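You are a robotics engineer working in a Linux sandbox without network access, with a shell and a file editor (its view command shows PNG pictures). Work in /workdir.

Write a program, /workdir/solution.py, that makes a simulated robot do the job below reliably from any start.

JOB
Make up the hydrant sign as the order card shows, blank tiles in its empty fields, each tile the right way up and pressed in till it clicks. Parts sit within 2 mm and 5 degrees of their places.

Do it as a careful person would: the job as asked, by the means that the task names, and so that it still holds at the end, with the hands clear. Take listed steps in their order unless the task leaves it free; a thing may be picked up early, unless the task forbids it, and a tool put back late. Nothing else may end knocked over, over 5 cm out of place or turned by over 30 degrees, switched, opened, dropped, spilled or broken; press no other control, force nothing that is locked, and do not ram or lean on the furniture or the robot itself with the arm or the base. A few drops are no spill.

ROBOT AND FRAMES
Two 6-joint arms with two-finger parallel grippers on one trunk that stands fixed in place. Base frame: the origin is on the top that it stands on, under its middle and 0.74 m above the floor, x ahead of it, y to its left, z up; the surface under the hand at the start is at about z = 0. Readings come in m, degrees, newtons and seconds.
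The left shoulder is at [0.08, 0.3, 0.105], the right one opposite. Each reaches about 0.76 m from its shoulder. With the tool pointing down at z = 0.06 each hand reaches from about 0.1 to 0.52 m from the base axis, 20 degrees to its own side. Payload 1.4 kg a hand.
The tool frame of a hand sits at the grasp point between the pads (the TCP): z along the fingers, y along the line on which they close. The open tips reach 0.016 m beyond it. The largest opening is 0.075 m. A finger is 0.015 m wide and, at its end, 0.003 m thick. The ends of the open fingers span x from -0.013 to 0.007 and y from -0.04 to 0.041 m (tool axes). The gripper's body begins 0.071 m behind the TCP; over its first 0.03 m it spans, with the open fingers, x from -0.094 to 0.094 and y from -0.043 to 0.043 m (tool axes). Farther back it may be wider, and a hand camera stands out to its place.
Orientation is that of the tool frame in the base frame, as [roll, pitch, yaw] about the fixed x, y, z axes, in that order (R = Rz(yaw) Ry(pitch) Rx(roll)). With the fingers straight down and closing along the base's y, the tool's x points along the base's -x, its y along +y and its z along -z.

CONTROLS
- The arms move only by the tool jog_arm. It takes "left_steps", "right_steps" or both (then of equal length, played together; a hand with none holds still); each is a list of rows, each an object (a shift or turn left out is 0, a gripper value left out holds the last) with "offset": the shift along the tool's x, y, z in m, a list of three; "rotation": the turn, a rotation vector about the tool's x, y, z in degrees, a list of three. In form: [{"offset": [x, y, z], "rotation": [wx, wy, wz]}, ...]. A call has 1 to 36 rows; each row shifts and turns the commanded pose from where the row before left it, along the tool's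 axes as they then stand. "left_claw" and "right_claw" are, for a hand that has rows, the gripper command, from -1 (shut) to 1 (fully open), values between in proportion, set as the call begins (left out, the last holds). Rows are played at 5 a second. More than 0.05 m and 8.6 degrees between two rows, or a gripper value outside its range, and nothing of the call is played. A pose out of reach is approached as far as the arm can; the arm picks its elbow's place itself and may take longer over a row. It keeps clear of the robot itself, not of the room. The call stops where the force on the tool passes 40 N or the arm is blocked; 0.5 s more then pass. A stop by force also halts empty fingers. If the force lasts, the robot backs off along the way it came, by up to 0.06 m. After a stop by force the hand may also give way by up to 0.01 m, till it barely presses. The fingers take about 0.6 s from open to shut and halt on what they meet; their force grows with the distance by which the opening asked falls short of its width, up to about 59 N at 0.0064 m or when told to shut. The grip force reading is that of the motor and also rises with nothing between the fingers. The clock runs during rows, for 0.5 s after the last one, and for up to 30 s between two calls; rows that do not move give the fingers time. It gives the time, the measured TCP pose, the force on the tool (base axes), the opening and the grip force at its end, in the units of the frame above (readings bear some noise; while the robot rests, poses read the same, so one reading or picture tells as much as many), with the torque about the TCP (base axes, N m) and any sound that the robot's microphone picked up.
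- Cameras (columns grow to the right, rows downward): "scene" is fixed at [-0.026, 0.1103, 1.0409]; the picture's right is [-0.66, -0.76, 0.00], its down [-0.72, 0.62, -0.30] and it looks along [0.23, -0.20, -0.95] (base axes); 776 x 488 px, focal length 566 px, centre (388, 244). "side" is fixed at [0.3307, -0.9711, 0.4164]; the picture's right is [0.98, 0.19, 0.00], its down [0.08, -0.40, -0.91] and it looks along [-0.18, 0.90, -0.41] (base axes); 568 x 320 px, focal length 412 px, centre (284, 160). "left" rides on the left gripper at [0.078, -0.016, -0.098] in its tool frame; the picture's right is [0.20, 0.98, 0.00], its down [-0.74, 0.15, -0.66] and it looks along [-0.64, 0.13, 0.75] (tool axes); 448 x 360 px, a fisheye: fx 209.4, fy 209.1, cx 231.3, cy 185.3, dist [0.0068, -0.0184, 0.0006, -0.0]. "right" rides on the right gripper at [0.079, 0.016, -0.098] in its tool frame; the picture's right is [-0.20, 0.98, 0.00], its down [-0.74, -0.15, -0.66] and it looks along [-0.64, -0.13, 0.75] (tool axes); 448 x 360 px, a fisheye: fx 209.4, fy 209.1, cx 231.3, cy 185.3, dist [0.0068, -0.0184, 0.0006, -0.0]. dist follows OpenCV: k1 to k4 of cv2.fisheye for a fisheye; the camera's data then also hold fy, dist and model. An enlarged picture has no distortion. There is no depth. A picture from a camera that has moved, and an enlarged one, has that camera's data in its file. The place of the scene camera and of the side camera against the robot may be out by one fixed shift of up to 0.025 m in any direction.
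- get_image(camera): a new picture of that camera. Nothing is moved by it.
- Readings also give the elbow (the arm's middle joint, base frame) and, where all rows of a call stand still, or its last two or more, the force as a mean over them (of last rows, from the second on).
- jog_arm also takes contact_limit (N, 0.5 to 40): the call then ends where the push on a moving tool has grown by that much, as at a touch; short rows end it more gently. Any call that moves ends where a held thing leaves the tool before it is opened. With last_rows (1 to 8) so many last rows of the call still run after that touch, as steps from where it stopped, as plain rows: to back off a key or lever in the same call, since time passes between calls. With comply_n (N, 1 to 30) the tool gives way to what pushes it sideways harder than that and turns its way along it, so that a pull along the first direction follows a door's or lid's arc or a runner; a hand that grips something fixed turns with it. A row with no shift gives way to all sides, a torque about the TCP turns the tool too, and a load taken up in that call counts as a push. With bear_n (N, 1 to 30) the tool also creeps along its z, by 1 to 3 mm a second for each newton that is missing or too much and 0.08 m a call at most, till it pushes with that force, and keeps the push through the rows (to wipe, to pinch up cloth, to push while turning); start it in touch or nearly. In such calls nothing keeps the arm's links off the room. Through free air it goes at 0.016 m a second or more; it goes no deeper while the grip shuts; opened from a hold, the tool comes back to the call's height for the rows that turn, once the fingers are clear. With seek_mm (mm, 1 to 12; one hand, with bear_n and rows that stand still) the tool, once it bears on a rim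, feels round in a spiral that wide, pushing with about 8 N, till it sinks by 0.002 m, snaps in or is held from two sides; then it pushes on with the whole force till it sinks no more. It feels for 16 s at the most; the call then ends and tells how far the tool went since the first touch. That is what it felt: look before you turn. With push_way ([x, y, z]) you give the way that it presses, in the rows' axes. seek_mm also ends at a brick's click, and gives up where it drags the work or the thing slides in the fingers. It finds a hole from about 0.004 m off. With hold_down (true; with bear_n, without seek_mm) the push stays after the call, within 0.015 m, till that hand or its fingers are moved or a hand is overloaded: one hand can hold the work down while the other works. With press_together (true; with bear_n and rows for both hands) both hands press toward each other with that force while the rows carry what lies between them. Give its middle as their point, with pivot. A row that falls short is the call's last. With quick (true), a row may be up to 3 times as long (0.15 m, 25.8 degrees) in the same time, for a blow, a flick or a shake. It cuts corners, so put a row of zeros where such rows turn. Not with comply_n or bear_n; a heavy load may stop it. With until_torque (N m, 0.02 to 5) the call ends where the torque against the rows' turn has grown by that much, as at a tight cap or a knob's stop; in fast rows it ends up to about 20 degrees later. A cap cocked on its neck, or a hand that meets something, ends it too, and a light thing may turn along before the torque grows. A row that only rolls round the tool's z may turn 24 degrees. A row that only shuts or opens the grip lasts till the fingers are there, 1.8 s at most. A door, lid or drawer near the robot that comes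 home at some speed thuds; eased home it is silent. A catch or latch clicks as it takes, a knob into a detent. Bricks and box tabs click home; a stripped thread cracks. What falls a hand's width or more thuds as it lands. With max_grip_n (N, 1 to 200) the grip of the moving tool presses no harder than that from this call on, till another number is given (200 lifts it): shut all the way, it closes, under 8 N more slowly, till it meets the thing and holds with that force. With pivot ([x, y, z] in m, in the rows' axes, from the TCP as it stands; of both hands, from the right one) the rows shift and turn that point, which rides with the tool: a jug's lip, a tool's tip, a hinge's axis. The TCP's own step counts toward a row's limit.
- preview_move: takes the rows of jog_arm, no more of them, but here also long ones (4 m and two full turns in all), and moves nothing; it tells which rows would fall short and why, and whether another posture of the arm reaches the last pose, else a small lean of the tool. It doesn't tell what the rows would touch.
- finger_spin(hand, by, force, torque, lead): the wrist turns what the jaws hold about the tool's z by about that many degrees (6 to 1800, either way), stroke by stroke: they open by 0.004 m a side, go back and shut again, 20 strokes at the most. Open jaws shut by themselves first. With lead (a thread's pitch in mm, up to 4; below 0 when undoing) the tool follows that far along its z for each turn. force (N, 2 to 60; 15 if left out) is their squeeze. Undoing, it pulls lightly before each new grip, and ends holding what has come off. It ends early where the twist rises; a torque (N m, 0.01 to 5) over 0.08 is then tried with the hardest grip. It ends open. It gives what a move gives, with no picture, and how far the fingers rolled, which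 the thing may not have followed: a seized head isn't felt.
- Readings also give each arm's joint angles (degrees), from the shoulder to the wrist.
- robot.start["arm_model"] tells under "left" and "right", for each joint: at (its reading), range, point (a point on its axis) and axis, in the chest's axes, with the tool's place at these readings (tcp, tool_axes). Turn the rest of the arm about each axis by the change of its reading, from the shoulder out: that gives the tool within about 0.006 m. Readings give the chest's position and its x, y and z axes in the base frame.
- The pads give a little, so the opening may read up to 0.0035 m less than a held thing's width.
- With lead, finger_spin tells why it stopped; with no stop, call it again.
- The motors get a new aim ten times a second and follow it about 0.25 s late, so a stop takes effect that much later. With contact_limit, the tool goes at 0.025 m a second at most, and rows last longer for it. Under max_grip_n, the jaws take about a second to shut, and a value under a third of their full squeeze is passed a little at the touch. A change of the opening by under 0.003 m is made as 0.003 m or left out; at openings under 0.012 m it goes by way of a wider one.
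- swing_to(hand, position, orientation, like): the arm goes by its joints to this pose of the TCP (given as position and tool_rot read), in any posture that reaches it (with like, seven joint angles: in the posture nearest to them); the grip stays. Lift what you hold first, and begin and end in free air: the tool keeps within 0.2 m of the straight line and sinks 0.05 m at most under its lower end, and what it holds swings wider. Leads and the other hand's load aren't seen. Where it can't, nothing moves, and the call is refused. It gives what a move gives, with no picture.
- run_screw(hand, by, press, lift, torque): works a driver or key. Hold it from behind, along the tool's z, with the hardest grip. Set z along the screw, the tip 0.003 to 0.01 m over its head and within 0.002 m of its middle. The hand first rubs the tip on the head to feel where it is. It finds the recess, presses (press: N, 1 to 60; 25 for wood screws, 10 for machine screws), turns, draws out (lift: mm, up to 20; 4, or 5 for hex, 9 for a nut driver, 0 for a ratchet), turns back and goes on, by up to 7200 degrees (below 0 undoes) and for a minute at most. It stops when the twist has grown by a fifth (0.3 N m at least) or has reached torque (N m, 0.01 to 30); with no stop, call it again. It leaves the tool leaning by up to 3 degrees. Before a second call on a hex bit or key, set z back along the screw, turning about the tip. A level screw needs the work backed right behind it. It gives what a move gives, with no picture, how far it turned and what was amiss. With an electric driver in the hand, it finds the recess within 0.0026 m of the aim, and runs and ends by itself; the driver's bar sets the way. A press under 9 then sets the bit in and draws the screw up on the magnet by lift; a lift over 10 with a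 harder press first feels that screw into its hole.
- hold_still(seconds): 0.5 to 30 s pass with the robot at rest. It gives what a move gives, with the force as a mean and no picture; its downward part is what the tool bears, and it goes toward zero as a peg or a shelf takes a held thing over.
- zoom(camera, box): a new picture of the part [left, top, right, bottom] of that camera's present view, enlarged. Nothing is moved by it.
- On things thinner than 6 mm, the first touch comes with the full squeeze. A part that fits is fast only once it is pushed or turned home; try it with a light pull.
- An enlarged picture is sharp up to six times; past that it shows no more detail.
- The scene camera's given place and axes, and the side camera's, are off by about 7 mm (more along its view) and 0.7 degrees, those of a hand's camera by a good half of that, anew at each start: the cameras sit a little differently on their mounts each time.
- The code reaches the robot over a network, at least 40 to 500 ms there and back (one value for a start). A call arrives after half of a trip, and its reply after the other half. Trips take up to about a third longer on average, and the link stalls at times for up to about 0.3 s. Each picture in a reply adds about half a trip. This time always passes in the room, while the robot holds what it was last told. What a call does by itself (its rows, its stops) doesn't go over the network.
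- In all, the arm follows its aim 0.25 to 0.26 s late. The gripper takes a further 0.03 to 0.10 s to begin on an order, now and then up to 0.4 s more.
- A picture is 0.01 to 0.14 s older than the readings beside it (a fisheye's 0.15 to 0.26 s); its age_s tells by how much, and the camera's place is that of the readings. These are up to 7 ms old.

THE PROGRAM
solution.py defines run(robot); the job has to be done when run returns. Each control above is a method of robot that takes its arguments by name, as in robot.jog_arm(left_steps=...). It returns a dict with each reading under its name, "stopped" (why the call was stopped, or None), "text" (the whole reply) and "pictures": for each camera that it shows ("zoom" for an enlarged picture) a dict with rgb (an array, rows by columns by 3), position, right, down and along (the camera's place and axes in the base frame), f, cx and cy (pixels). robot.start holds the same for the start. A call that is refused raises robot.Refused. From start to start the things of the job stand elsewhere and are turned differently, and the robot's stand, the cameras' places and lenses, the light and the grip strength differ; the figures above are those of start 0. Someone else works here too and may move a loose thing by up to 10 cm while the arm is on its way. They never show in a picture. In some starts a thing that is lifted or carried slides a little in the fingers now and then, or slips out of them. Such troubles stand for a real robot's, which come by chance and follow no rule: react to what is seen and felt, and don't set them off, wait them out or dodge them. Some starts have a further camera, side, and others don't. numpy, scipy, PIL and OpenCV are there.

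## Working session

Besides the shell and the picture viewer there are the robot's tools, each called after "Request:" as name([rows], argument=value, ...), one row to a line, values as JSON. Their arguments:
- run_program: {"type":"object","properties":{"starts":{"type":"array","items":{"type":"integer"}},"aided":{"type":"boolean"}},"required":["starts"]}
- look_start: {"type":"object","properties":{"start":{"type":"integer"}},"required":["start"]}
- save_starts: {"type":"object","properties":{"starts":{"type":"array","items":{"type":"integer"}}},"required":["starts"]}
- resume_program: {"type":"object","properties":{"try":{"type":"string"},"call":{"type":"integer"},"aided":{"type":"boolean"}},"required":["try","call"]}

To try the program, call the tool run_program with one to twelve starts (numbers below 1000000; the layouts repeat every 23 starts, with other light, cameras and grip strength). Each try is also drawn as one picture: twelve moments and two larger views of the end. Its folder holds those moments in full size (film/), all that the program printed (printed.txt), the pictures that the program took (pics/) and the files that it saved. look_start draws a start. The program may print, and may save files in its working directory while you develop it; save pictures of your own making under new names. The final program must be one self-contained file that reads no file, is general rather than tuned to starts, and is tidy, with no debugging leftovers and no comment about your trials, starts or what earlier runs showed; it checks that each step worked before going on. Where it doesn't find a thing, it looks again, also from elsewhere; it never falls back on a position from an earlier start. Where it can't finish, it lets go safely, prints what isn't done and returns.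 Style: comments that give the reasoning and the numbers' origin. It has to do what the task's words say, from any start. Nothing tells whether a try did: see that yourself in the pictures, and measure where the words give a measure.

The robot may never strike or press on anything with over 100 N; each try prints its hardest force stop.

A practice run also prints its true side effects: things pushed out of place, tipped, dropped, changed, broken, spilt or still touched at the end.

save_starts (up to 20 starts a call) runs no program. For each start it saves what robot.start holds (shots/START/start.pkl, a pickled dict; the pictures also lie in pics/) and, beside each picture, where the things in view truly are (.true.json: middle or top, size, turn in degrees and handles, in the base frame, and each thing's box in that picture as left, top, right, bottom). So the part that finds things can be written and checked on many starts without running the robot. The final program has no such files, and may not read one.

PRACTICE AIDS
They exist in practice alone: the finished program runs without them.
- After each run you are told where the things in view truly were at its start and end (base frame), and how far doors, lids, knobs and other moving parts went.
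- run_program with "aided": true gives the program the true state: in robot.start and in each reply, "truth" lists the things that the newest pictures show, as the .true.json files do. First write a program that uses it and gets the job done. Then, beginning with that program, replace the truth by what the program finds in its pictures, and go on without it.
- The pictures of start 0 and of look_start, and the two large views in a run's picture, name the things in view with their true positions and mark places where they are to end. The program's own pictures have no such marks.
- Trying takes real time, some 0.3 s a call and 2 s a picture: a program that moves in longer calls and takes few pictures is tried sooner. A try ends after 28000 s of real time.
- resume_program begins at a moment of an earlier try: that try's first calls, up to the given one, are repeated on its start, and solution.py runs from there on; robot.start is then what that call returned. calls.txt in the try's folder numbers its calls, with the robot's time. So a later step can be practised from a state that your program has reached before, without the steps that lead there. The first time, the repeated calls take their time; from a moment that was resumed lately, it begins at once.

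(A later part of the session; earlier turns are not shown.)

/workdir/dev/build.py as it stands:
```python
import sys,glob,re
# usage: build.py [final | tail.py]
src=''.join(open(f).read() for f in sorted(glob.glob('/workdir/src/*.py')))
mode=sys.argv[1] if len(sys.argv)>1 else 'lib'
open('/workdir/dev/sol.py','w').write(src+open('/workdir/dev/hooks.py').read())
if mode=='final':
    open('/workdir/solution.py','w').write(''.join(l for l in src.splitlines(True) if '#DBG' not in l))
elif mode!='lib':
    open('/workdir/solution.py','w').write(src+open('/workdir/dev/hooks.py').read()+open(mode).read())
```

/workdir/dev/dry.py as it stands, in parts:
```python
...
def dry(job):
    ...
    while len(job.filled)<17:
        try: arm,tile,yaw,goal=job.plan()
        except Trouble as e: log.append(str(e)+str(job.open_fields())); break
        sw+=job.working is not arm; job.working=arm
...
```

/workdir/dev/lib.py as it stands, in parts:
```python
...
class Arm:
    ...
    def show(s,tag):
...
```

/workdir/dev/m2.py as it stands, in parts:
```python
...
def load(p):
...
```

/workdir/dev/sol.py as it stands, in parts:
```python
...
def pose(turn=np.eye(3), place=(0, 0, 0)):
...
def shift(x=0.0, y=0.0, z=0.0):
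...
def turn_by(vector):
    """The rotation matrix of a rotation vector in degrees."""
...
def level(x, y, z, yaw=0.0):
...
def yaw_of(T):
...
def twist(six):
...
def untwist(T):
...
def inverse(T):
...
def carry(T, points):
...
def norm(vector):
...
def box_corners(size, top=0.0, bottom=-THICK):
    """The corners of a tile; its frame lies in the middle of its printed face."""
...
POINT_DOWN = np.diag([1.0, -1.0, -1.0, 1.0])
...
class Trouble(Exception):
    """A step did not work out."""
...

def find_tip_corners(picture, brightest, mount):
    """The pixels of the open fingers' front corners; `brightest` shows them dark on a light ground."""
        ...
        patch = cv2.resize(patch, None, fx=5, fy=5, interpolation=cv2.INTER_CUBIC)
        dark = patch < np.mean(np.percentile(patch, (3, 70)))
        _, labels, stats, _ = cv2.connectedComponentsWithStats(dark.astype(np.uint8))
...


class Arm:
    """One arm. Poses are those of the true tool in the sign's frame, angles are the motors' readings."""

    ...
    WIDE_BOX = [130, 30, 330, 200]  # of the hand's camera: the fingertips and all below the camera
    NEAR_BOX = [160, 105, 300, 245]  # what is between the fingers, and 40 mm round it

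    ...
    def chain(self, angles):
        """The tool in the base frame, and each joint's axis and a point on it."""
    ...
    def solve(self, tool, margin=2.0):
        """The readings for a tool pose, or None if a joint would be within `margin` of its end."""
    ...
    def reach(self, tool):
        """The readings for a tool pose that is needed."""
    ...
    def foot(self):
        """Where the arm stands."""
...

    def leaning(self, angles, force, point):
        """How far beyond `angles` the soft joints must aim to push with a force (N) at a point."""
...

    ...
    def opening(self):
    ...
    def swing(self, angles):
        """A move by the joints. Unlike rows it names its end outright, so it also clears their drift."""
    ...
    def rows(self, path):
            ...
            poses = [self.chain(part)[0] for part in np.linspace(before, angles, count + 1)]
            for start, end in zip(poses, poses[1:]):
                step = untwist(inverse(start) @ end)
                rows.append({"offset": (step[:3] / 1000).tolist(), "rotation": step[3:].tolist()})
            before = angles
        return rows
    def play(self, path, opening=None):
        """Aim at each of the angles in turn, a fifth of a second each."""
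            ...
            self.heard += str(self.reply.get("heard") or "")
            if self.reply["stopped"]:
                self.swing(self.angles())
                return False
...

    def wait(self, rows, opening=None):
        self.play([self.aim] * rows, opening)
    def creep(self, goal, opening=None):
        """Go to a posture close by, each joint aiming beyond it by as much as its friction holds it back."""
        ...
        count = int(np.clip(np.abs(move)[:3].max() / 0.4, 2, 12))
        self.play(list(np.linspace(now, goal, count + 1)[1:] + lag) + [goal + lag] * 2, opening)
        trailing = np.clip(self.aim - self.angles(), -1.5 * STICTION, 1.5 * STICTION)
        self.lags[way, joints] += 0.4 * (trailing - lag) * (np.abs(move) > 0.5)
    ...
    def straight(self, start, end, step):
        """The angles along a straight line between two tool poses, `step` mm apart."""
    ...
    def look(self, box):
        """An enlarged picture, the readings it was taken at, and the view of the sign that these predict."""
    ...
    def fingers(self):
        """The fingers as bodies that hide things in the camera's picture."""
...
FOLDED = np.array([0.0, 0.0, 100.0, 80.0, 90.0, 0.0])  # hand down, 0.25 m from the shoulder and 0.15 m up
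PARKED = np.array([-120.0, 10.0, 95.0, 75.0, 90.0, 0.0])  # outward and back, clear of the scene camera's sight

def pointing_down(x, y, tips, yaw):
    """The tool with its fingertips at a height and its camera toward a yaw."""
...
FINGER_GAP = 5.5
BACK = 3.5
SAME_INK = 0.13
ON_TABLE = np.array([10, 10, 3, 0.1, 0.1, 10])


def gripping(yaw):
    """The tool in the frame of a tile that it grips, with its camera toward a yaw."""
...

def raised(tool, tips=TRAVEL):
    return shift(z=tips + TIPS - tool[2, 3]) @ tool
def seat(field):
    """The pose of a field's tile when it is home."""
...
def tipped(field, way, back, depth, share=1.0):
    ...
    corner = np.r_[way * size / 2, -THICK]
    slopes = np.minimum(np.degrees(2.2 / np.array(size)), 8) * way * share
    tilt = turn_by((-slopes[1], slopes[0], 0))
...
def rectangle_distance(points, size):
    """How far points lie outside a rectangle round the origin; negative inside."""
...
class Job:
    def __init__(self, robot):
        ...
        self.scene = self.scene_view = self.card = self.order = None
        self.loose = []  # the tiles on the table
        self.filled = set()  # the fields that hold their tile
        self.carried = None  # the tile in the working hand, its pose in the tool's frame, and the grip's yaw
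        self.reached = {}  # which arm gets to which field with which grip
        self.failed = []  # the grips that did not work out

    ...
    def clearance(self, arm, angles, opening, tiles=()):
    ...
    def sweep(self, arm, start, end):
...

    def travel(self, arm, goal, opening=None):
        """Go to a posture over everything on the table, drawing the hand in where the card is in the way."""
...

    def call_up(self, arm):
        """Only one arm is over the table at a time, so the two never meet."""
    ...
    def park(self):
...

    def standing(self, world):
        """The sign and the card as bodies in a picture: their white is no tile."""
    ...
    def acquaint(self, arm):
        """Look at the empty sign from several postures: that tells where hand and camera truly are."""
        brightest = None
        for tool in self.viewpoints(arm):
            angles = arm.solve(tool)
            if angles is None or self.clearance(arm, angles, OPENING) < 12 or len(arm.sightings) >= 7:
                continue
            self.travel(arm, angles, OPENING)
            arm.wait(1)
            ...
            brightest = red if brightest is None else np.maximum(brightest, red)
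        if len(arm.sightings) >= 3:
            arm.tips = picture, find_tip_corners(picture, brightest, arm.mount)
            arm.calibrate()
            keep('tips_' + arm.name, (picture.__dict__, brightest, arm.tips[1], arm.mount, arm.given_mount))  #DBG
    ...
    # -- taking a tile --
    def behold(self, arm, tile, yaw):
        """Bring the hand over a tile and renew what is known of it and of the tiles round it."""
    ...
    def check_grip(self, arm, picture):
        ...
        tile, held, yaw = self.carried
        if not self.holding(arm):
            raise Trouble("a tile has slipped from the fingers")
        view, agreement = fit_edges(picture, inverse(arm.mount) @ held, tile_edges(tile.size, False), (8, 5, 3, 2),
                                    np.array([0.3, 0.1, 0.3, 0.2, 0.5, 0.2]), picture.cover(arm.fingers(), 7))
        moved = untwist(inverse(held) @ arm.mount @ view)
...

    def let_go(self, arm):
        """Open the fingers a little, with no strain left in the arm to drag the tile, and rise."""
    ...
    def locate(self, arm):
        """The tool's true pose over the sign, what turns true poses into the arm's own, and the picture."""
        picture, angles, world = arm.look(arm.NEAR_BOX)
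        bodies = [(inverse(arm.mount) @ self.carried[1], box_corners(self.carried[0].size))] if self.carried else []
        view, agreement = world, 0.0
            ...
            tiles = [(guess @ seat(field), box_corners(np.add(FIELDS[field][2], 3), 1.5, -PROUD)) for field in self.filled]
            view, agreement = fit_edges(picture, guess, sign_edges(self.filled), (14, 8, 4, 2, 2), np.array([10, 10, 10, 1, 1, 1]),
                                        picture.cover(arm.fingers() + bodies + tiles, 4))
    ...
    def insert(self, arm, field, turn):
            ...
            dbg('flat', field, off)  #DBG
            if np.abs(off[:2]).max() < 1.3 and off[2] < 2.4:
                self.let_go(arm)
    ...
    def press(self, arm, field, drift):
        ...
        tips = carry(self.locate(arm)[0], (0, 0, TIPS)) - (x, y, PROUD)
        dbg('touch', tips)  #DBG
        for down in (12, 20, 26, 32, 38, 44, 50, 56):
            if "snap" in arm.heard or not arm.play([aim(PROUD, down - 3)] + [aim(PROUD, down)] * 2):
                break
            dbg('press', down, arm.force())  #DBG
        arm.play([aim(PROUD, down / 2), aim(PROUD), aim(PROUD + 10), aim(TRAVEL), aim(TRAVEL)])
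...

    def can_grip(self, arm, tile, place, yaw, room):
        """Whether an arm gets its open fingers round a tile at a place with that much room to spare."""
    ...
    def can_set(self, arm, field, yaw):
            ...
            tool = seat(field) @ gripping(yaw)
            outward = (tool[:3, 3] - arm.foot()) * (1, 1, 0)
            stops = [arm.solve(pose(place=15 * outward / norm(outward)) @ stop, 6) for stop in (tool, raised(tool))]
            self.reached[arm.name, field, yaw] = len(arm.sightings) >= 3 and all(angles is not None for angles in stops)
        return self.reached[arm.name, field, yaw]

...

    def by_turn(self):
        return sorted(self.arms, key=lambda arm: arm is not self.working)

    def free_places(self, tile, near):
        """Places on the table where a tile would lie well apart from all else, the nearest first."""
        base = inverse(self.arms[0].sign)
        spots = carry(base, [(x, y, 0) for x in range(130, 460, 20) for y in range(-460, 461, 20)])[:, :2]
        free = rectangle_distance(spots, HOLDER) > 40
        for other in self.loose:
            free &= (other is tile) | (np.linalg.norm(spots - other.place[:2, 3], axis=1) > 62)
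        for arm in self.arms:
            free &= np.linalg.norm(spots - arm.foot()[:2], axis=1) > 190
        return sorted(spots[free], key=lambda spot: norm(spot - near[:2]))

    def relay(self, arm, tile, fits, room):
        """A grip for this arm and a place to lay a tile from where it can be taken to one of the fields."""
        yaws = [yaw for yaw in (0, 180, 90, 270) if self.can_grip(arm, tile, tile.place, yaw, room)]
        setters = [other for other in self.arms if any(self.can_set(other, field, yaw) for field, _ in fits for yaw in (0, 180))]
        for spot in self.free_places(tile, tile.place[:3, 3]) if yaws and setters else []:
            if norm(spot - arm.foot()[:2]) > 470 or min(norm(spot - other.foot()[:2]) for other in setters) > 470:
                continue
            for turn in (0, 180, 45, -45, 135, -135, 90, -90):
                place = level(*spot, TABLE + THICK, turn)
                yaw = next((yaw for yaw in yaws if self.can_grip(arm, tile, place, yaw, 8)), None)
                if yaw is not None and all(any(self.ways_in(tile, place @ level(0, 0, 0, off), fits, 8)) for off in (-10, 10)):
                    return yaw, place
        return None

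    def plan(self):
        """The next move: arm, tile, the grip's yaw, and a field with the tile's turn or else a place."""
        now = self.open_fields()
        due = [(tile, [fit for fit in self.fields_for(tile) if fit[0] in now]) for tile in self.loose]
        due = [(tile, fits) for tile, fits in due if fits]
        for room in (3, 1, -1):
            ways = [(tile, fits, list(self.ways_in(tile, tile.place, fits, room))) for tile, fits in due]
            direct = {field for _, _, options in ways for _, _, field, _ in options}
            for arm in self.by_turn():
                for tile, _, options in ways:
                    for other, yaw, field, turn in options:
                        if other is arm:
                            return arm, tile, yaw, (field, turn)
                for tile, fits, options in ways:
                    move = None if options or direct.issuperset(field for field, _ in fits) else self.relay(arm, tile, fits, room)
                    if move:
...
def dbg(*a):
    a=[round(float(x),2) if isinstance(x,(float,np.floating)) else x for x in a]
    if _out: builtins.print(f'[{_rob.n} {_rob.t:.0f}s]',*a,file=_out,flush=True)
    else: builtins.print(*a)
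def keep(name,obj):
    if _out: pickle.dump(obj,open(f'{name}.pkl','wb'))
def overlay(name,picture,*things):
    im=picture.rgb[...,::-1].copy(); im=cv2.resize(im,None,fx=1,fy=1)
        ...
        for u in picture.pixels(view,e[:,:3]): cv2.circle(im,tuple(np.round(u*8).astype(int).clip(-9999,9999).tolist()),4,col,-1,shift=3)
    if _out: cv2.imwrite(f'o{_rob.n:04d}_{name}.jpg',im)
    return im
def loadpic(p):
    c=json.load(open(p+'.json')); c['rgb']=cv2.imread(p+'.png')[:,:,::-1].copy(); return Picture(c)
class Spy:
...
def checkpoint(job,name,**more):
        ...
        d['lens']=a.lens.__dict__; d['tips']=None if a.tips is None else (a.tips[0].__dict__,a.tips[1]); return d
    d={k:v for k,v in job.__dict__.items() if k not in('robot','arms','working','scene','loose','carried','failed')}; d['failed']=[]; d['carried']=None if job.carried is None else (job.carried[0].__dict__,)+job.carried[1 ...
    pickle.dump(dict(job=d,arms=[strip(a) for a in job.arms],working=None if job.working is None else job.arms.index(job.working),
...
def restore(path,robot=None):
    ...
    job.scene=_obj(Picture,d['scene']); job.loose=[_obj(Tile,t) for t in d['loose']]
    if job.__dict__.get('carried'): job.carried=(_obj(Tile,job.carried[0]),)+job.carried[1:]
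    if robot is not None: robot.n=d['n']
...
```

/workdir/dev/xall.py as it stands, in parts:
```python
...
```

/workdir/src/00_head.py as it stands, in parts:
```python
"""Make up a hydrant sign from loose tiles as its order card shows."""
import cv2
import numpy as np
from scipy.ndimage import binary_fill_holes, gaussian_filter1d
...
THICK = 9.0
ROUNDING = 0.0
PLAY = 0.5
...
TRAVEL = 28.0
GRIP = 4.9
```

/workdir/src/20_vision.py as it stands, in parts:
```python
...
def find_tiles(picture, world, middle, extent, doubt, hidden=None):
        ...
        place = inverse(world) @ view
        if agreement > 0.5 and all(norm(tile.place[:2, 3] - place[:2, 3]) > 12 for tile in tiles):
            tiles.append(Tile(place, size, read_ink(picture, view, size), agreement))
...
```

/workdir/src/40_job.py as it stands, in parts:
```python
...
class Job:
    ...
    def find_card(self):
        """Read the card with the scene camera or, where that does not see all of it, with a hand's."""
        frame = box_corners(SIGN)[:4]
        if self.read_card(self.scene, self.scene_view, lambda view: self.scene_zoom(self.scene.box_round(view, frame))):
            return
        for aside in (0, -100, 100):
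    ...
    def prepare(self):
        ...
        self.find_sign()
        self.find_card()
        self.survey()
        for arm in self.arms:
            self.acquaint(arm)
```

```bash
cd /workdir && python3 - <<'E'
def sub(f,*pairs):
    s=open(f).read()
    for a,b in pairs:
        assert s.count(a)==1,(f,a,s.count(a))
        s=s.replace(a,b)
    open(f,'w').write(s)
def between(f,a,b,new):
    s=open(f).read(); i=s.index(a); j=s.index(b,i) if b else len(s)
    open(f,'w').write(s[:i]+new+s[j:])
open('dev/ed.py','w').write('''def sub(f,*pairs):
    s=open(f).read()
    for a,b in pairs:
        assert s.count(a)==1,(f,a,s.count(a))
        s=s.replace(a,b)
    open(f,'w').write(s)
def between(f,a,b,new):
    s=open(f).read(); i=s.index(a); j=s.index(b,i) if b else len(s)
    open(f,'w').write(s[:i]+new+s[j:])
''')
sub('src/00_head.py',('ROUNDING = 0.0','ROUNDING = 0.25'),('GRIP = 4.9','GRIP = 3.9'))
sub('src/20_vision.py',('if agreement > 0.5 and all(','if agreement > 0.62 and all('))
sub('src/30_arm.py',
('def find_tip_corners(picture, brightest, mount):','def find_tip_corners(picture, brightest, mount, shade):'),
('dark = patch < np.mean(np.percentile(patch, (3, 70)))','dark = patch < np.interp(shade, (0, 1), np.percentile(patch, (3, 70)))'),
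('''    NEAR_BOX = [''','''    SIGN_BOX = [100, 25, 360, 255]  # enough of the sign's print to fix its distance, over any field
    NEAR_BOX = ['''),
('''            if self.reply["stopped"]:
''','''            if self.reply["stopped"] or "out of reach" in self.reply["text"]:
'''),
('''    def wait(self, rows, opening=None):''','''    def allows(self, path):
        """Whether the robot would play a path to its end; it alone knows where the arm meets its body."""
        poses = [self.chain(angles)[0] for angles in [self.aim] + path[::-(len(path) // 36 + 1)][::-1]]
        rows = [row_between(start, end) for start, end in zip(poses, poses[1:])]
        return "fall short" not in self.robot.preview_move(**{self.name + "_steps": rows})["text"]

    def wait(self, rows, opening=None):'''),
('''            for start, end in zip(poses, poses[1:]):
                step = untwist(inverse(start) @ end)
                rows.append({"offset": (step[:3] / 1000).tolist(), "rotation": step[3:].tolist()})
''','''            rows += [row_between(start, end) for start, end in zip(poses, poses[1:])]
'''),
('''class Arm:
''','''def row_between(start, end):
    step = untwist(inverse(start) @ end)
    return {"offset": (step[:3] / 1000).tolist(), "rotation": step[3:].tolist()}


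class Arm:
'''),
('''        self.play(list(np.linspace(now, goal, count + 1)[1:] + lag) + [goal + lag] * 2, opening)
''','''        if not self.play(list(np.linspace(now, goal, count + 1)[1:] + lag) + [goal + lag] * 2, opening):
            raise Trouble(f"the {self.name} arm was stopped short of its aim")
'''),
)
between('src/40_job.py','def gripping(yaw)','def raised(','''class Grip:
    """A way to hold a tile, with the camera toward a yaw in the tile's frame.

    Close to the robot's body the hand has to come askew, and leaning away from its camera's side.
    """

    def __init__(self, size, yaw, skew=0, lean=0):
        self.yaw, self.plain = yaw, yaw % 180 == 0 and skew == lean == 0
        self.width = size[0] if yaw % 180 else size[1]
        # The fingers are 15 mm wide; askew, they meet the tile with their edges.
        self.widest = (self.width + 15 * abs(np.sin(np.radians(skew)))) / np.cos(np.radians(skew))
        self.opening = self.widest + 2 * FINGER_GAP
        hand = pose(turn_by((0, -lean, 0))) @ pointing_down(0, 0, 0, 0)
        self.tool = level(0, 0, GRIP - THICK, yaw + skew) @ hand
        self.squared = level(0, 0, GRIP - THICK, yaw) @ hand  # when the fingers have turned the tile


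def grips_for(size):
    """All grips, the plainest first. Askew, the fingers would miss the ends of a long tile."""
    return [Grip(size, yaw, skew, lean) for skew in (0, 15, -15, 28, -28, 40, -40) for lean in (0, 22)
            for yaw in (0, 180, 90, 270) if abs(skew) <= 25 * (size[1] / size[0]) ** (1 if yaw % 180 else -1)]


''')
between('src/40_job.py','    def travel(','    def call_up(','''    def route(self, arm, goal, opening):
        """A way to a posture over all that lies on the table, round the card and the arm's own foot."""
        def stop(angles, drawn_in):
            tool = arm.tool(angles)
            tool = raised(tool, max(TRAVEL, tool[2, 3] - TIPS))
            outward = (tool[:3, 3] - arm.foot()) * (1, 1, 0)
            radius = max(norm(outward) - drawn_in, ELBOW_ROOM)
            return arm.solve(pose(place=outward * (radius / norm(outward) - 1)) @ tool, margin=0)

        tool = arm.tool(arm.aim)
        lift = arm.straight(tool, raised(tool), 10) if tool[2, 3] < raised(tool)[2, 3] - 5 else [arm.aim]
        width = max(arm.opening(), opening or 0)
        needed = min(12, self.clearance(arm, lift[-1], width) - 3, self.clearance(arm, goal, width) - 3)
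        for drawn_in in (0, 40, 80, 130, 200):
            stops = [lift[-1], stop(lift[-1], drawn_in), stop(goal, drawn_in), goal]
            if any(angles is None for angles in stops):
                continue
            path = [angles for start, end in zip(stops, stops[1:]) if norm(end - start) > 0.5
                    for angles in self.sweep(arm, start, end)]
            if all(self.clearance(arm, angles, width) >= needed for angles in path):
                return lift + path
        raise Trouble(f"no clear way for the {arm.name} arm")

    def travel(self, arm, goal, opening=None):
        self.call_up(arm)
        if not arm.play(self.route(arm, goal, opening), opening):
            dbg('SHORT', arm.angles(), goal)  #DBG
            raise Trouble(f"the {arm.name} arm was stopped on its way")
        arm.swing(goal)

''')
sub('src/40_job.py',
('BACK = 3.5\n','BACK = 3.5\nELBOW_ROOM = 210.0\n'),
('np.minimum(np.degrees(2.2 / np.array(size)), 8) * way','np.degrees(2.2 / np.array(size)) * way'),
('''        brightest = None
        for tool in self.viewpoints(arm):
            angles = arm.solve(tool)
            if angles is None or self.clearance(arm, angles, OPENING) < 12 or len(arm.sightings) >= 7:
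                continue
''','''        brightest = None
        for tool in self.viewpoints(arm):
            angles = arm.solve(tool)
            if angles is None or self.clearance(arm, angles, OPENING) < 12:
                continue
'''),
('''        if len(arm.sightings) >= 3:
            arm.tips = picture, find_tip_corners(picture, brightest, arm.mount)
''','''            corners = [find_tip_corners(picture, brightest, arm.mount, shade) for shade in (0.35, 0.5, 0.65)]
            dbg('tips', np.ptp(corners, axis=0).ravel())  #DBG
            if len(arm.sightings) >= 6 and np.ptp(corners, axis=0).max() < 2:
                break  # nothing dark behind the fingertips blurs their outline any more
        if len(arm.sightings) >= 3:
            arm.tips = picture, corners[1]
'''),
('''        self.loose = []
        for tile in sorted(tiles, key=lambda tile: -tile.agreement):
            if all(norm(tile.place[:2, 3] - other.place[:2, 3]) > 12 for other in self.loose):
                self.loose.append(tile)
''','''        known, self.loose = self.loose, []
        self.note(tiles, known)

    def note(self, tiles, known=()):
        """Add tiles to the loose ones. Of one that still lies where it did, keep what a close look told."""
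        for tile in sorted(tiles, key=lambda tile: -tile.agreement):
            if all(norm(tile.place[:2, 3] - other.place[:2, 3]) > 12 for other in self.loose):
                for old in known:
                    off = untwist(inverse(old.place) @ tile.place)
                    if old.size == tile.size and norm(off[:2]) < 12:
                        if abs(off[5]) > 90:
                            tile.turn()
                        tile.rise = old.rise
                self.loose.append(tile)

    def search(self):
        """Look over the table with the hands' cameras, for tiles that the scene camera does not show."""
        for arm in self.by_turn():
            for swivel in (-70, -35, 0, 35, 65):
                if len(self.loose) + len(self.filled) >= len(FIELDS) and not self.missing():
                    return
                angles = np.r_[swivel, LOOKOUT[1:]]
                if self.clearance(arm, angles, OPENING) < 20:
                    continue
                self.travel(arm, angles, OPENING)
                arm.wait(1)
                for box in ([90, 10, 370, 200], [130, 140, 330, 340]):
                    picture, _, world = arm.look(box)
                    middle = picture.on_plane(world @ shift(z=TABLE), [(picture.width / 2, picture.height / 2)])[0]
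                    found = find_tiles(picture, world, middle, (440, 440), ON_TABLE,
                                       picture.cover(arm.fingers() + self.standing(world), 4))
                    overlay('search', picture, *[(world @ t.place, tile_edges(t.size)) for t in found])  #DBG
                    self.note([tile for tile in found if tile.agreement > 0.8])
'''),
('PARKED = np','LOOKOUT = np.array([0.0, 0.0, 100.0, 50.0, 90.0, 0.0])  # the camera looks down from 0.3 m\nPARKED = np'),
)
between('src/50_handle.py','    def behold(','    def let_go(','''    def behold(self, arm, tile, grip):
        """Bring the hand over a tile and renew what is known of it. Returns its place as this arm finds it."""
        self.travel(arm, arm.reach(raised(tile.place @ grip.tool)), grip.opening)
        arm.wait(1)
        picture, _, world = arm.look([140, 60, 320, 240])
        found = find_tiles(picture, world, tile.place[:2, 3], (160, 160), ON_TABLE,
                           picture.cover(arm.fingers() + self.standing(world), 4))
        overlay('tiles', picture, *[(world @ t.place, tile_edges(t.size)) for t in found])  #DBG
        for seen in found:
            if abs(yaw_of(inverse(tile.place) @ seen.place)) > 90:
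                seen.turn()
            off = untwist(inverse(tile.place) @ seen.place)
            if seen.size == tile.size and norm(off[:2]) < 18 and abs(off[5]) < 15:
                dbg('seen', seen.agreement, off, ink_distance(tile.ink, seen.ink), 'rise', ink_rise(picture, world @ seen.place, tile.size))  #DBG
                if grip.plain:  # from its side, a tile's two ends look alike
                    tile.ink, tile.rise = seen.ink, ink_rise(picture, world @ seen.place, tile.size)
                return seen.place
        raise Trouble("a tile is not where it was seen")

    def take(self, arm, tile, place, grip):
        """Grip a tile by the upper half of two sides and lift it."""
        height = 0.0
        for _ in range(11):
            arm.creep(arm.reach(shift(z=height) @ place @ grip.tool))
            picture, _, world = arm.look(arm.NEAR_BOX)
            view, agreement = fit_tile(picture, world @ place, tile.size, ON_TABLE, picture.cover(arm.fingers(), 4))
            overlay('near', picture, (view, tile_edges(tile.size)))  #DBG
            if agreement < 0.45:
                raise Trouble("a tile has gone from under the hand")
            place, held = inverse(world) @ view, arm.mount @ view
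            off = untwist(inverse(grip.tool @ held))
            dbg('near', height, agreement, 'place', untwist(place), 'off', off)  #DBG
            if np.abs(off[:2]).max() < 2.5 and abs(off[2]) < 1.2 and np.abs(off[3:5]).max() < 2:
                break
            height = 10.0 - height  # small moves stick and jump, so each try is a new descent
        else:
            raise Trouble("the fingers do not settle beside a tile")
        arm.wait(4, 0)
        # The fingers square the tile up between them; along them it stays as it lay.
        self.loose.remove(tile)
        self.carried = tile, twist(untwist(held @ grip.tool) * (1, 0, 1, 0, 1, 0)) @ inverse(grip.squared), grip
        arm.play(arm.straight(arm.tool(), raised(arm.tool()), 8) + [arm.reach(raised(arm.tool()))])
        self.check_hold(arm)
        if grip.plain:
            self.check_grip(arm, arm.look(arm.NEAR_BOX)[0], True)

    def check_grip(self, arm, picture, over_table=False):
        """See how the tile sits in the hand. Returns its pose in the tool's frame."""
        tile, held, grip = self.carried
        edges = tile_edges(tile.size, over_table)
        doubt = np.array([1, 0.2, 1, 0.3, 1, 0.3] if over_table else [0.2, 0.1, 0.2, 0.2, 0.5, 0.2])
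        view, agreement = fit_edges(picture, inverse(arm.mount) @ held, edges, (8, 5, 3, 2) if over_table else (5, 3, 2),
                                    doubt, picture.cover(arm.fingers(), 7 if over_table else 4))
        moved = untwist(inverse(held) @ arm.mount @ view)
        dbg('held', agreement, arm.opening(), untwist(POINT_DOWN @ arm.mount @ view), 'moved', moved)  #DBG
        overlay('held', picture, (view, edges))  #DBG
        if over_table or norm(moved[:3]) > 0.7 or norm(moved[3:]) > 2:
            self.carried = tile, arm.mount @ view, grip
        off = untwist(inverse(grip.tool @ self.carried[1]))
        if agreement < 0.4 or abs(off[0]) > 4 or abs(off[2]) > 2 or norm(off[3:]) > 6:
            raise Trouble("a tile has shifted in the fingers")
        return self.carried[1]

    def holding(self, arm):
        """The pads give by about a millimetre."""
        return self.carried is not None and self.carried[2].width - 3.5 < arm.opening() < self.carried[2].widest + 1.5

    def check_hold(self, arm):
        if not self.holding(arm):
            raise Trouble("a tile has slipped from the fingers")

''')
sub('src/50_handle.py',
('''        if not self.holding(arm):
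            raise Trouble("a tile has slipped from the fingers")
        low = arm.reach(tool)
''','''        self.check_hold(arm)
        low = arm.reach(shift(z=-2) @ tool)
'''),
('''                if not self.holding(arm):
                    raise Trouble("a tile has slipped from the fingers")
''','''                self.check_hold(arm)
'''),
('''        picture, angles, world = arm.look(arm.NEAR_BOX)
        bodies''','''        picture, angles, world = arm.look(arm.SIGN_BOX)
        bodies'''),
('(14, 8, 4, 2, 2), np.array([10, 10, 10, 1, 1, 1])','(9, 5, 3, 2), np.array([10, 10, 10, 1, 1, 1])'),
('if np.abs(off[:2]).max() < 1.3 and off[2] < 2.4:','if np.abs(off[:2]).max() < 1.5 and off[2] < 2.8 and self.holding(arm):'),
('''        dbg('touch', tips)  #DBG
''','''        dbg('touch', tips)  #DBG
        if tips[2] > 3:
            self.filled.remove(field)
            raise Trouble("a tile lies on the rim of its recess")
'''),
)
between('src/60_plan.py','    def can_grip(','    def by_turn(','''    def missing(self):
        """The empty fields for which no tile has been found."""
        fits = np.zeros((len(self.loose), len(FIELDS)))
        for row, tile in enumerate(self.loose):
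            fits[row, [field for field, _ in self.fields_for(tile) if field not in self.filled]] = 1
        served = {field for row, field in zip(*linear_sum_assignment(-fits)) if fits[row, field]}
        return set(range(len(FIELDS))) - self.filled - served

    def can_grip(self, arm, tile, place, grip, room):
        """Whether an arm gets its open fingers round a tile at a place with that much room to spare."""
        tool = place @ grip.tool
        if any(other is arm and norm(untwist(inverse(tried) @ tool)) < 8 for other, tried in self.failed):
            return False
        others = [other for other in self.loose if other is not tile and norm(other.place[:2, 3] - place[:2, 3]) < 120]
        return all(angles is not None and self.clearance(arm, angles, grip.opening, others) > room
                   for angles in (arm.solve(stop, 3) for stop in (tool, raised(tool))))

    def can_set(self, arm, field, yaw):
        """Whether an arm reaches a field with some way to spare, for leaning on its tile."""
        if (arm.name, field, yaw) not in self.reached:
            tool = seat(field) @ Grip(FIELDS[field][2], yaw).tool
            stops = [arm.solve(arm.outward(stop, 15), 6) for stop in (tool, raised(tool))]
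            self.reached[arm.name, field, yaw] = len(arm.sightings) >= 3 and all(angles is not None for angles in stops)
        return self.reached[arm.name, field, yaw]

    def ways_in(self, tile, place, fits, room):
        """How a tile at a place can be taken straight to one of the fields: arm, grip, field and turn."""
        grips = [Grip(tile.size, yaw) for yaw in (0, 180)]
        return ((arm, grip, field, turn) for arm in self.by_turn() for grip in grips for field, turn in fits
                if self.can_set(arm, field, (grip.yaw + turn) % 360) and self.can_grip(arm, tile, place, grip, room))

''')
between('src/60_plan.py','    def free_places(',None,'''    def free_places(self, tile, near):
        """Places on the table where a tile would lie well apart from all else, the nearest first."""
        base = inverse(self.arms[0].sign)
        spots = carry(base, [(x, y, 0) for x in range(150, 460, 20) for y in range(-460, 461, 20)])[:, :2]
        free = rectangle_distance(spots, HOLDER) > 40
        for other in self.loose:
            free &= (other is tile) | (np.linalg.norm(spots - other.place[:2, 3], axis=1) > 62)
        for arm in self.arms:
            free &= np.linalg.norm(spots - arm.foot()[:2], axis=1) > ELBOW_ROOM
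        return sorted(spots[free], key=lambda spot: norm(spot - near[:2]))

    def relay(self, arm, tile, fits, room):
        """A grip for this arm and a place to lay a tile from where it can be taken to one of the fields."""
        grips = (grip for grip in grips_for(tile.size) if self.can_grip(arm, tile, tile.place, grip, room))
        grips = list(islice(grips, 4))
        setters = [other for other in self.arms if any(self.can_set(other, field, yaw) for field, _ in fits for yaw in (0, 180))]
        for spot in self.free_places(tile, tile.place[:3, 3]) if grips and setters else []:
            if norm(spot - arm.foot()[:2]) > 470 or min(norm(spot - other.foot()[:2]) for other in setters) > 470:
                continue
            for turn in (0, 180, 45, -45, 135, -135, 90, -90):
                place = level(*spot, TABLE + THICK, turn)
                grip = next((grip for grip in grips if self.can_grip(arm, tile, place, grip, 8)), None)
                if grip and all(any(self.ways_in(tile, place @ level(0, 0, 0, off), fits, 8)) for off in (-10, 10)):
                    return grip, place
        return None

    def plan(self):
        """The next move: arm, tile, grip, and a field with the tile's turn or else a place."""
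        now = self.open_fields()
        due = [(tile, [fit for fit in self.fields_for(tile) if fit[0] in now]) for tile in self.loose]
        due = [(tile, fits) for tile, fits in due if fits]
        for room in (3, 1, -1):
            ways = [(tile, fits, list(self.ways_in(tile, tile.place, fits, room))) for tile, fits in due]
            direct = {field for _, _, options in ways for _, _, field, _ in options}
            for arm in self.by_turn():
                for tile, _, options in ways:
                    for other, grip, field, turn in options:
                        if other is arm:
                            return arm, tile, grip, (field, turn)
                for tile, fits, options in ways:
                    move = None if options or direct.issuperset(field for field, _ in fits) else self.relay(arm, tile, fits, room)
                    if move:
                        return arm, tile, *move
        return None

    def rehearse(self, arm, tool):
        """Ask the robot whether the hand gets down to a pose, also if that lies 8 mm nearer than thought."""
        self.call_up(arm)
        stops = [arm.solve(stop, margin=0) for stop in (arm.outward(raised(tool), -8), arm.outward(tool, -8))]
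        if all(angles is not None for angles in stops) and arm.allows(self.route(arm, arm.reach(raised(tool)), None) + stops):
            return True
        self.failed.append((arm, tool))
        return False

    def step(self, arm, tile, grip, goal):
        """Make one move of the plan."""
        to_field = isinstance(goal, tuple)
        dbg('PLAN', arm.name, tile.size, untwist(tile.place), grip.yaw, untwist(grip.tool @ POINT_DOWN)[3:], goal if to_field else untwist(goal))  #DBG
        if not all(self.rehearse(arm, place @ grip.tool) for place in [tile.place] + [goal] * (not to_field)):
            dbg('refused')  #DBG
            return
        fits = self.fields_for(tile)
        self.failed.append((arm, tile.place @ grip.tool))  # till it has worked
        place = self.behold(arm, tile, grip)
        if self.fields_for(tile) != fits and not (to_field and goal in self.fields_for(tile)):
            self.failed.pop()
            return  # from close by it is another tile, or the other way up
        self.take(arm, tile, place, grip)
        self.failed.pop()
        if to_field:
            arm.heard = ""
            self.press(arm, goal[0], self.insert(arm, *goal))
            checkpoint(self, f'set{len(self.filled)}')  #DBG
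        else:
            self.put(arm, goal)

    def recover(self):
        """Lay down what is in the hand, and look at the table anew."""
        arm = self.working
        if arm is not None and self.holding(arm):
            tile, _, grip = self.carried
            places = (level(*spot, TABLE + THICK, turn) for spot in self.free_places(tile, arm.tool()[:3, 3])
                      for turn in (0, 180, 90, -90))
            place = next((place for place in places if self.can_grip(arm, tile, place, grip, 8)
                          and self.rehearse(arm, place @ grip.tool)), None)
            if place is None:
                raise Trouble("there is no free place to lay a tile")
            self.put(arm, place)
        self.carried = None
        self.survey()

    def make_up(self):
        troubles, unsure = 0, False
        while len(self.filled) < len(FIELDS) and troubles < 8:
            try:
                if unsure:
                    self.recover()
                    unsure = False
                move = self.plan()
                if move is None:
                    self.search()
                    self.failed.clear()
                    move = self.plan()
                if move is None:
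                    raise Trouble("no tile for an open field is in reach")
                self.step(*move)
            except Trouble as trouble:
                dbg('TROUBLE', trouble); checkpoint(self, 'trouble')  #DBG
                troubles, unsure = troubles + 1, True
                if 'no tile for' in str(trouble): break  #DBG
        self.park()
''')
sub('src/00_head.py',('import cv2\n','from itertools import islice\n\nimport cv2\n'))
sub('src/30_arm.py',('''    def leaning(''','''    def outward(self, tool, by):
        """A tool pose moved away from the arm's foot."""
        way = (tool[:3, 3] - self.foot()) * (1, 1, 0)
        return pose(place=by * way / norm(way)) @ tool

    def leaning('''))
sub('src/40_job.py',('''            outward = (tool[:3, 3] - arm.foot()) * (1, 1, 0)
            radius = max(norm(outward) - drawn_in, ELBOW_ROOM)
            return arm.solve(pose(place=outward * (radius / norm(outward) - 1)) @ tool, margin=0)
''','''            return arm.solve(arm.outward(tool, max(-drawn_in, ELBOW_ROOM - norm((tool[:3, 3] - arm.foot())[:2]))), 0)
'''))
sub('dev/hooks.py',("    if _out: cv2.imwrite(f'o{_rob.n:04d}_{name}.jpg',im)\n","""    if _out:
        cv2.imwrite(f'o{_rob.n:04d}_{name}.jpg',im)
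        d=dict(picture.__dict__); d['rgb']=cv2.imencode('.jpg',d['rgb'],[1,97])[1]; d.pop('grey')
        pickle.dump((d,[t[0] for t in things]),open(f'r{_rob.n:04d}_{name}.pkl','wb'))
"""),
("def loadpic(p):","""def rawpic(f):
    d,views=pickle.load(open(f,'rb')); d['rgb']=cv2.imdecode(d['rgb'],1); d['grey']=d['rgb'][...,1].astype(np.float32); return _obj(Picture,d),views
def loadpic(p):"""),
("(job.carried[0].__dict__,)+job.carried[1:]","(job.carried[0].__dict__,job.carried[1],job.carried[2].__dict__)"),
("(_obj(Tile,job.carried[0]),)+job.carried[1:]","(_obj(Tile,job.carried[0]),job.carried[1],_obj(Grip,job.carried[2]))"))
sub('dev/dry.py',("        try: arm,tile,yaw,goal=job.plan()\n        except Trouble as e: log.append(str(e)+str(job.open_fields())); break","        m=job.plan()\n        if m is None: log.append('NONE'+str(job.open_fields())); break\n        arm,tile,grip,goal=m; yaw=grip.yaw"))
E
python3 dev/build.py dev/xall.py && python3 dev/dry.py runs/017_start{0,1,3}/c*prep.pkl && cd dev && python3 -c "
from sol import *
job,_=restore('../runs/017_start3/c0089_prep.pkl')
for a in job.arms:
    T=a.sign@a.tool(LOOKOUT); C=T@a.mount; print(T[:3,3],T[:3,2],C[:3,3],C[:3,2],[round(job.clearance(a,np.r_[s,LOOKOUT[1:]],75)) for s in (-70,-35,0,35,65)])
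print([[(g.yaw,round(yaw_of(g.tool@POINT_DOWN))) for g in grips_for(s)][::1].__len__() for s in (WIDE,NARROW,NUMBER)])"
```

```text
r2 r4 r0 r3 r1 r11 r10 r9 r[-248,73>-209,-87 g270] r12 l[-431,32>-248,-127 g90] r7 r8 r[-199,-13>-210,-7 g0] r6 l[-342,-32>-210,-27 g180] r5 NONE[15] switches 4 cpu 3.1
r11 r1 r4 r7 r10 r8 r0 r9 r6 r15 r14 r16 r[196,86>193,58 g270] r2 r3 r[-245,163>-188,71 g270] r12 r[-348,-45>-325,-52 g180] r5 l[-337,106>-267,49 g180] r13 switches 2 cpu 4.9
r11 r7 r10 r8 r[-172,-127>-119,-152 g90] r3 r[183,131>181,128 g180] r2 r[239,-80>81,-152 g90] r[287,98>281,88 g180] r4 l9 l1 l0 l15 l14 l13 l16 l6 r[356,78>81,-152 g0] l5 NONE[12] switches 3 cpu 5.0
[397.69 303.69 146.65] [ 0.43  0.03 -0.9 ] [277.29 283.07 203.44] [ 0.9   0.16 -0.4 ] [282, 136, 68, 106, 98]
[ 392.08 -296.43  146.78] [ 0.42  0.02 -0.91] [ 278.66 -283.08  203.6 ] [ 0.9  -0.11 -0.42] [311, 224, 108, 107, 91]
[32, 32, 32]
```

```bash
cd /workdir && cat >> dev/dry.py <<'E'
    if len(job.filled)<17:
        for t in job.loose:
            print(t.size,untwist(t.place),job.fields_for(t),[(a.name,round(norm((t.place[:3,3]-a.foot())[:2])),sum(job.can_grip(a,t,t.place,g,-1) for g in grips_for(t.size))) for a in job.arms])
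        print([(a.name,f,y) for a in job.arms for f in job.open_fields() for y in (0,180) if job.can_set(a,f,y)])
E
python3 dev/dry.py runs/017_start3/c*prep.pkl
```

```text
r11 r7 r10 r8 r[-172,-127>-119,-152 g90] r3 r[183,131>181,128 g180] r2 r[239,-80>81,-152 g90] r[287,98>281,88 g180] r4 l9 l1 l0 l15 l14 l13 l16 l6 r[356,78>81,-152 g0] l5 NONE[12] switches 3 cpu 4.9
(25.0, 38.0) [-183.14  128.88   -7.3     0.     -0.    141.66] [(9, 0), (9, 180), (10, 0), (10, 180), (12, 0), (12, 180), (13, 0), (13, 180)] [('left', 395, 0), ('right', 592, 0)]
(12.0, 38.0) [-111.98  189.32   -7.3     0.     -0.     95.12] [] [('left', 478, 0), ('right', 580, 0)]
[('right', 12, 0)]
```

```bash
cd /workdir && python3 - <<'E'
import sys; sys.path.insert(0,'dev')
from ed import *
sub('src/40_job.py',('for lean in (0, 22)','for lean in (0, -22, 22)'),
('''        hand = pose(turn_by((0, -lean, 0)))''','''        hand = shift(z=abs(lean) / 20) @ pose(turn_by((0, -lean, 0)))'''),
('LOOKOUT = np.array([0.0, 0.0, 100.0, 50.0, 90.0, 0.0])  # the camera looks down from 0.3 m\n',''),
)
between('src/40_job.py','            for swivel in (-70','    def standing(','''            for swivel, bend in product((-75, -40, -5, 30, 65), ((-15, 110, 85), (22, 74, 82))):
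                if not self.missing():
                    return
                angles = np.r_[swivel, bend, FOLDED[4:]]
                if self.clearance(arm, angles, OPENING) < 20:
                    continue
                self.travel(arm, angles, OPENING)
                arm.wait(1)
                picture, _, world = arm.look([90, 5, 370, 230])
                middle = picture.on_plane(world @ shift(z=TABLE), [(picture.width / 2, picture.height / 2)])[0]
                found = find_tiles(picture, world, middle, (440, 440), ON_TABLE,
                                   picture.cover(arm.fingers() + self.standing(world), 4))
                overlay('search', picture, *[(world @ t.place, tile_edges(t.size)) for t in found])  #DBG
                self.note([tile for tile in found if tile.agreement > 0.8])

''')
sub('src/00_head.py',('import islice','import islice, product'))
E
python3 dev/build.py dev/xall.py; cd dev;  python3 -c "
from sol import *
job,_=restore('../runs/017_start3/c0089_prep.pkl')
a=job.arms[0]; t=job.loose[12]; print(untwist(job.card))
for g in grips_for(t.size)[:12]:
    q=a.solve(t.place@g.tool,0)
    print(g.yaw,untwist(g.tool@POINT_DOWN)[3:],q,None if q is None else job.clearance(a,q,g.opening))
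for b in ((-15, 110, 85), (22, 74, 82)):
    T=a.sign@a.tool(np.r_[0,b,90,0]); C=T@a.mount; print(T[:3,3],T[:3,2],C[:3,3])
"; cd ..; python3 dev/dry.py runs/017_start3/c*prep.pkl
```

```text
[-114.47  248.51  147.11   61.85    7.11    1.49]
0 [0. 0. 0.] [  26.39   27.26   93.56   54.64   88.53 -102.67] -16.69288402769402
180 [  0.   0. 180.] [14.29 33.15 84.4  57.92 88.53 65.22] -51.80069825902734
90 [ 0.  0. 90.] [ 21.93  39.23  74.42  61.82  88.53 -17.13] -47.02459493470624
270 [ -0.  -0. -90.] None None
0 [ 0. 22.  0.] [  16.43   34.     82.22   67.82   68.19 -114.18] -56.14796959211165
180 [-34.35   0.   176.69] [ 23.99  26.23  94.17  49.35 109.81  73.86] -20.38457778747471
90 [-17.26  17.26  88.79] [ 18.79  18.91 105.75  29.96  81.33 -18.95] -16.01344123725235
270 [ 17.26  17.26 -88.79] None None
0 [  0. -22.   0.] [ 36.16  27.64  99.96  46.98 110.51 -93.08] -5.155193778778385
180 [ 34.35  -0.   176.69] [ 6.54 45.72 70.23 71.54 69.97 55.51] -76.90900837627328
90 [ 17.26 -17.26  88.79] None None
270 [-17.26 -17.26 -88.79] None None
[200.68 303.7  160.02] [-0.08  0.03 -1.  ] [124.8  283.08 269.4 ]
[376.67 303.69 141.82] [-0.04  0.03 -1.  ] [297.03 283.07 248.49]
r11 r7 r10 r8 r[-172,-127>-119,-152 g90] r3 r[183,131>181,128 g180] r2 r[239,-80>81,-152 g90] r[287,98>281,88 g180] r4 l9 l1 l0 l15 l14 l13 l16 l6 r[356,78>81,-152 g0] l5 NONE[12] switches 3 cpu 5.9
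(25.0, 38.0) [-183.14  128.88   -7.3     0.     -0.    141.66] [(9, 0), (9, 180), (10, 0), (10, 180), (12, 0), (12, 180), (13, 0), (13, 180)] [('left', 395, 0), ('right', 592, 0)]
(12.0, 38.0) [-111.98  189.32   -7.3     0.     -0.     95.12] [] [('left', 478, 0), ('right', 580, 0)]
[('right', 12, 0)]
```

```bash
cd /workdir && python3 - <<'E'
import sys; sys.path.insert(0,'dev')
from ed import *
sub('src/40_job.py',('''        self.find_card()
        self.survey()
        for arm in self.arms:
            self.acquaint(arm)
''','''        self.find_card()
        for arm in self.arms:
            self.acquaint(arm)
        self.find_card()  # a hand that is not yet known misplaces it by some centimetres
        self.survey()
'''),
('''                self.call_up(arm)
                arm.swing(angles)
''','''                self.travel(arm, FOLDED)
                arm.swing(angles)
'''),
('''        frame = box_corners(SIGN)[:4]
''','''        frame = box_corners(SIGN)[:4]
        self.park()
'''))
E
cat > dev/rep.py <<'E'
import sys,re
def nums(l): return [[float(v) for v in x.split()] for x in re.findall(r'\[([-\d. e+]+)\]',l)]
f1=lambda v:' '.join('%.1f'%x for x in v)
for d in sys.argv[1:]:
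    print('==',d); line=''; near=0
    for l in open(d+'/out.txt'):
        n=l[1:].split()[0] if l.startswith('[') else ''
        if 'PLAN' in l:
            if line: print(line)
            m=re.search(r'PLAN (\w)\w+ \((\d+).*?\] (\d+) ',l); g=l.strip().rsplit('] ',1)[-1]; near=0
            v=nums(l); line=f"{n} {m[1]}{m[2]} g{m[3]}"+(f" {g}" if g.startswith('(') else f" ({v[0][0]:.0f},{v[0][1]:.0f})->({v[-1][0]:.0f},{v[-1][1]:.0f}) [{f1(v[1])}]")
        elif ' near ' in l: near+=1; off=nums(l)[-1]
        elif ' held ' in l and near: line+=f" n{near} z{nums(l)[0][2]:.1f}"; near=0; hov=0
        elif ' hover ' in l: hov+=1
        elif ' flat ' in l: line+=f" |h{hov} {f1(nums(l)[0][:5])}"; hov=0
        elif ' touch ' in l: line+=f" t{nums(l)[0][2]:.1f}"
        elif 'refused' in l: line+=' refused'
        elif 'left the tool' in l: line+=' DROP'
        elif 'TROUBLE' in l: line+=f" !{n}"+l.split('TROUBLE')[1].rstrip()
        elif re.search(r'FILLED|Error|loose|real ',l): print(line) if line else 0; line=''; print(l.strip()[:60])
    if line: print(line)
E
python3 dev/build.py dev/xall.py
```

```text
(no output)
```

Request:
run_program(starts=[0,1])

```text
start 0: the program ran to its end; ended at 1001 s after 666 calls; force stops 0; side effects: none; picture: runs/019_start0/film.png
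truly, at the start (base frame, m): letter tile middle [0.227, -0.402, 0.005], turned -122.0 degrees; digit tile middle [0.286, 0.223, 0.005], turned -123.0 degrees; digit tile middle [0.422, -0.304, 0.005], turned 138.0 degrees; digit tile middle [0.239, 0.068, 0.005], turned -87.0 degrees; number tile middle [0.434, -0.367, 0.005], turned -141.0 degrees; digit tile middle [0.343, -0.495, 0.005], turned 63.0 degrees; digit tile middle [0.305, 0.08, 0.005], turned -82.0 degrees; comma tile middle [0.35, 0.312, 0.005], turned -173.0 degrees; digit tile middle [0.343, -0.407, 0.005], turned -96.0 degrees; blank tile middle [0.275, -0.35, 0.005], turned -74.0 degrees; blank tile middle [0.391, 0.128, 0.005], turned -103.0 degrees; narrow blank tile middle [0.117, -0.221, 0.005], turned 65.0 degrees; blank tile middle [0.15, 0.069, 0.005], turned -55.0 degrees; blank tile middle [0.37, 0.21, 0.005], turned -76.0 degrees; digit tile middle [0.25, 0.163, 0.005], turned -57.0 degrees; comma tile middle [0.108, -0.514, 0.005], turned -169.0 degrees
truly, at the end (base frame, m): letter tile middle [0.374, -0.034, 0.017], turned -90.0 degrees; digit tile middle [0.315, -0.032, 0.017], turned -90.0 degrees; digit tile middle [0.374, -0.098, 0.017], turned -90.0 degrees; digit tile middle [0.374, -0.125, 0.017], turned -90.0 degrees; number tile middle [0.378, -0.192, 0.017], turned -90.0 degrees; digit tile middle [0.374, -0.071, 0.017], turned -89.0 degrees; digit tile middle [0.315, -0.059, 0.017], turned -90.0 degrees; comma tile middle [0.263, -0.134, 0.017], turned -89.0 degrees; digit tile middle [0.315, -0.101, 0.017], turned -90.0 degrees; blank tile middle [0.263, -0.085, 0.017], turned -90.0 degrees; blank tile middle [0.391, 0.128, 0.005], turned -103.0 degrees; narrow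 blank tile middle [0.117, -0.221, 0.005], turned 65.0 degrees; blank tile middle [0.15, 0.069, 0.005], turned -55.0 degrees; blank tile middle [0.37, 0.21, 0.005], turned -76.0 degrees; digit tile middle [0.263, -0.113, 0.017], turned -90.0 degrees; comma tile middle [0.315, -0.08, 0.017], turned -90.0 degrees
filled 13

start 1: the program ran to its end; ended at 1320 s after 734 calls; force stops 1, the hardest at 42 N; side effects: sign tile7 is still touched; picture: runs/019_start1/film.png
truly, at the start (base frame, m): letter tile middle [0.149, -0.446, 0.005], turned -62.0 degrees; digit tile middle [0.273, 0.129, 0.005], turned -54.0 degrees; digit tile middle [0.404, -0.417, 0.005], turned 162.0 degrees; digit tile middle [0.141, -0.085, 0.005], turned -121.0 degrees; number tile middle [0.43, -0.521, 0.005], turned 99.0 degrees; digit tile middle [0.309, -0.534, 0.005], turned 38.0 degrees; digit tile middle [0.326, -0.024, 0.005], turned -97.0 degrees; comma tile middle [0.13, -0.007, 0.005], turned -88.0 degrees; digit tile middle [0.246, -0.425, 0.005], turned -108.0 degrees; blank tile middle [0.314, -0.415, 0.005], turned -66.0 degrees; blank tile middle [0.481, 0.026, 0.005], turned -109.0 degrees; narrow blank tile middle [0.151, -0.289, 0.005], turned 157.0 degrees; blank tile middle [0.213, -0.051, 0.005], turned -68.0 degrees; blank tile middle [0.424, 0.118, 0.005], turned -95.0 degrees; digit tile middle [0.252, 0.018, 0.005], turned -115.0 degrees; comma tile middle [0.145, -0.563, 0.005], turned 37.0 degrees
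truly, at the end (base frame, m): letter tile middle [0.374, -0.133, 0.017], turned -90.0 degrees; digit tile middle [0.374, -0.17, 0.017], turned -90.0 degrees; digit tile middle [0.404, -0.417, 0.005], turned 162.0 degrees; digit tile middle [0.141, -0.085, 0.005], turned -121.0 degrees; number tile middle [0.378, -0.292, 0.017], turned -90.0 degrees; digit tile middle [0.315, -0.159, 0.017], turned -90.0 degrees; digit tile middle [-0.084, -0.538, 0.099], turned 61.0 degrees; comma tile middle [0.263, -0.234, 0.017], turned -90.0 degrees; digit tile middle [0.315, -0.201, 0.017], turned -90.0 degrees; blank tile middle [0.314, -0.415, 0.005], turned -66.0 degrees; blank tile middle [0.481, 0.026, 0.005], turned -109.0 degrees; narrow blank tile middle [0.151, -0.289, 0.005], turned 157.0 degrees; blank tile middle [0.263, -0.185, 0.017], turned -90.0 degrees; blank tile middle [0.424, 0.118, 0.005], turned -95.0 degrees; digit tile middle [0.263, -0.213, 0.017], turned -90.0 degrees; comma tile middle [0.315, -0.18, 0.017], turned -89.0 degrees
filled 9
```

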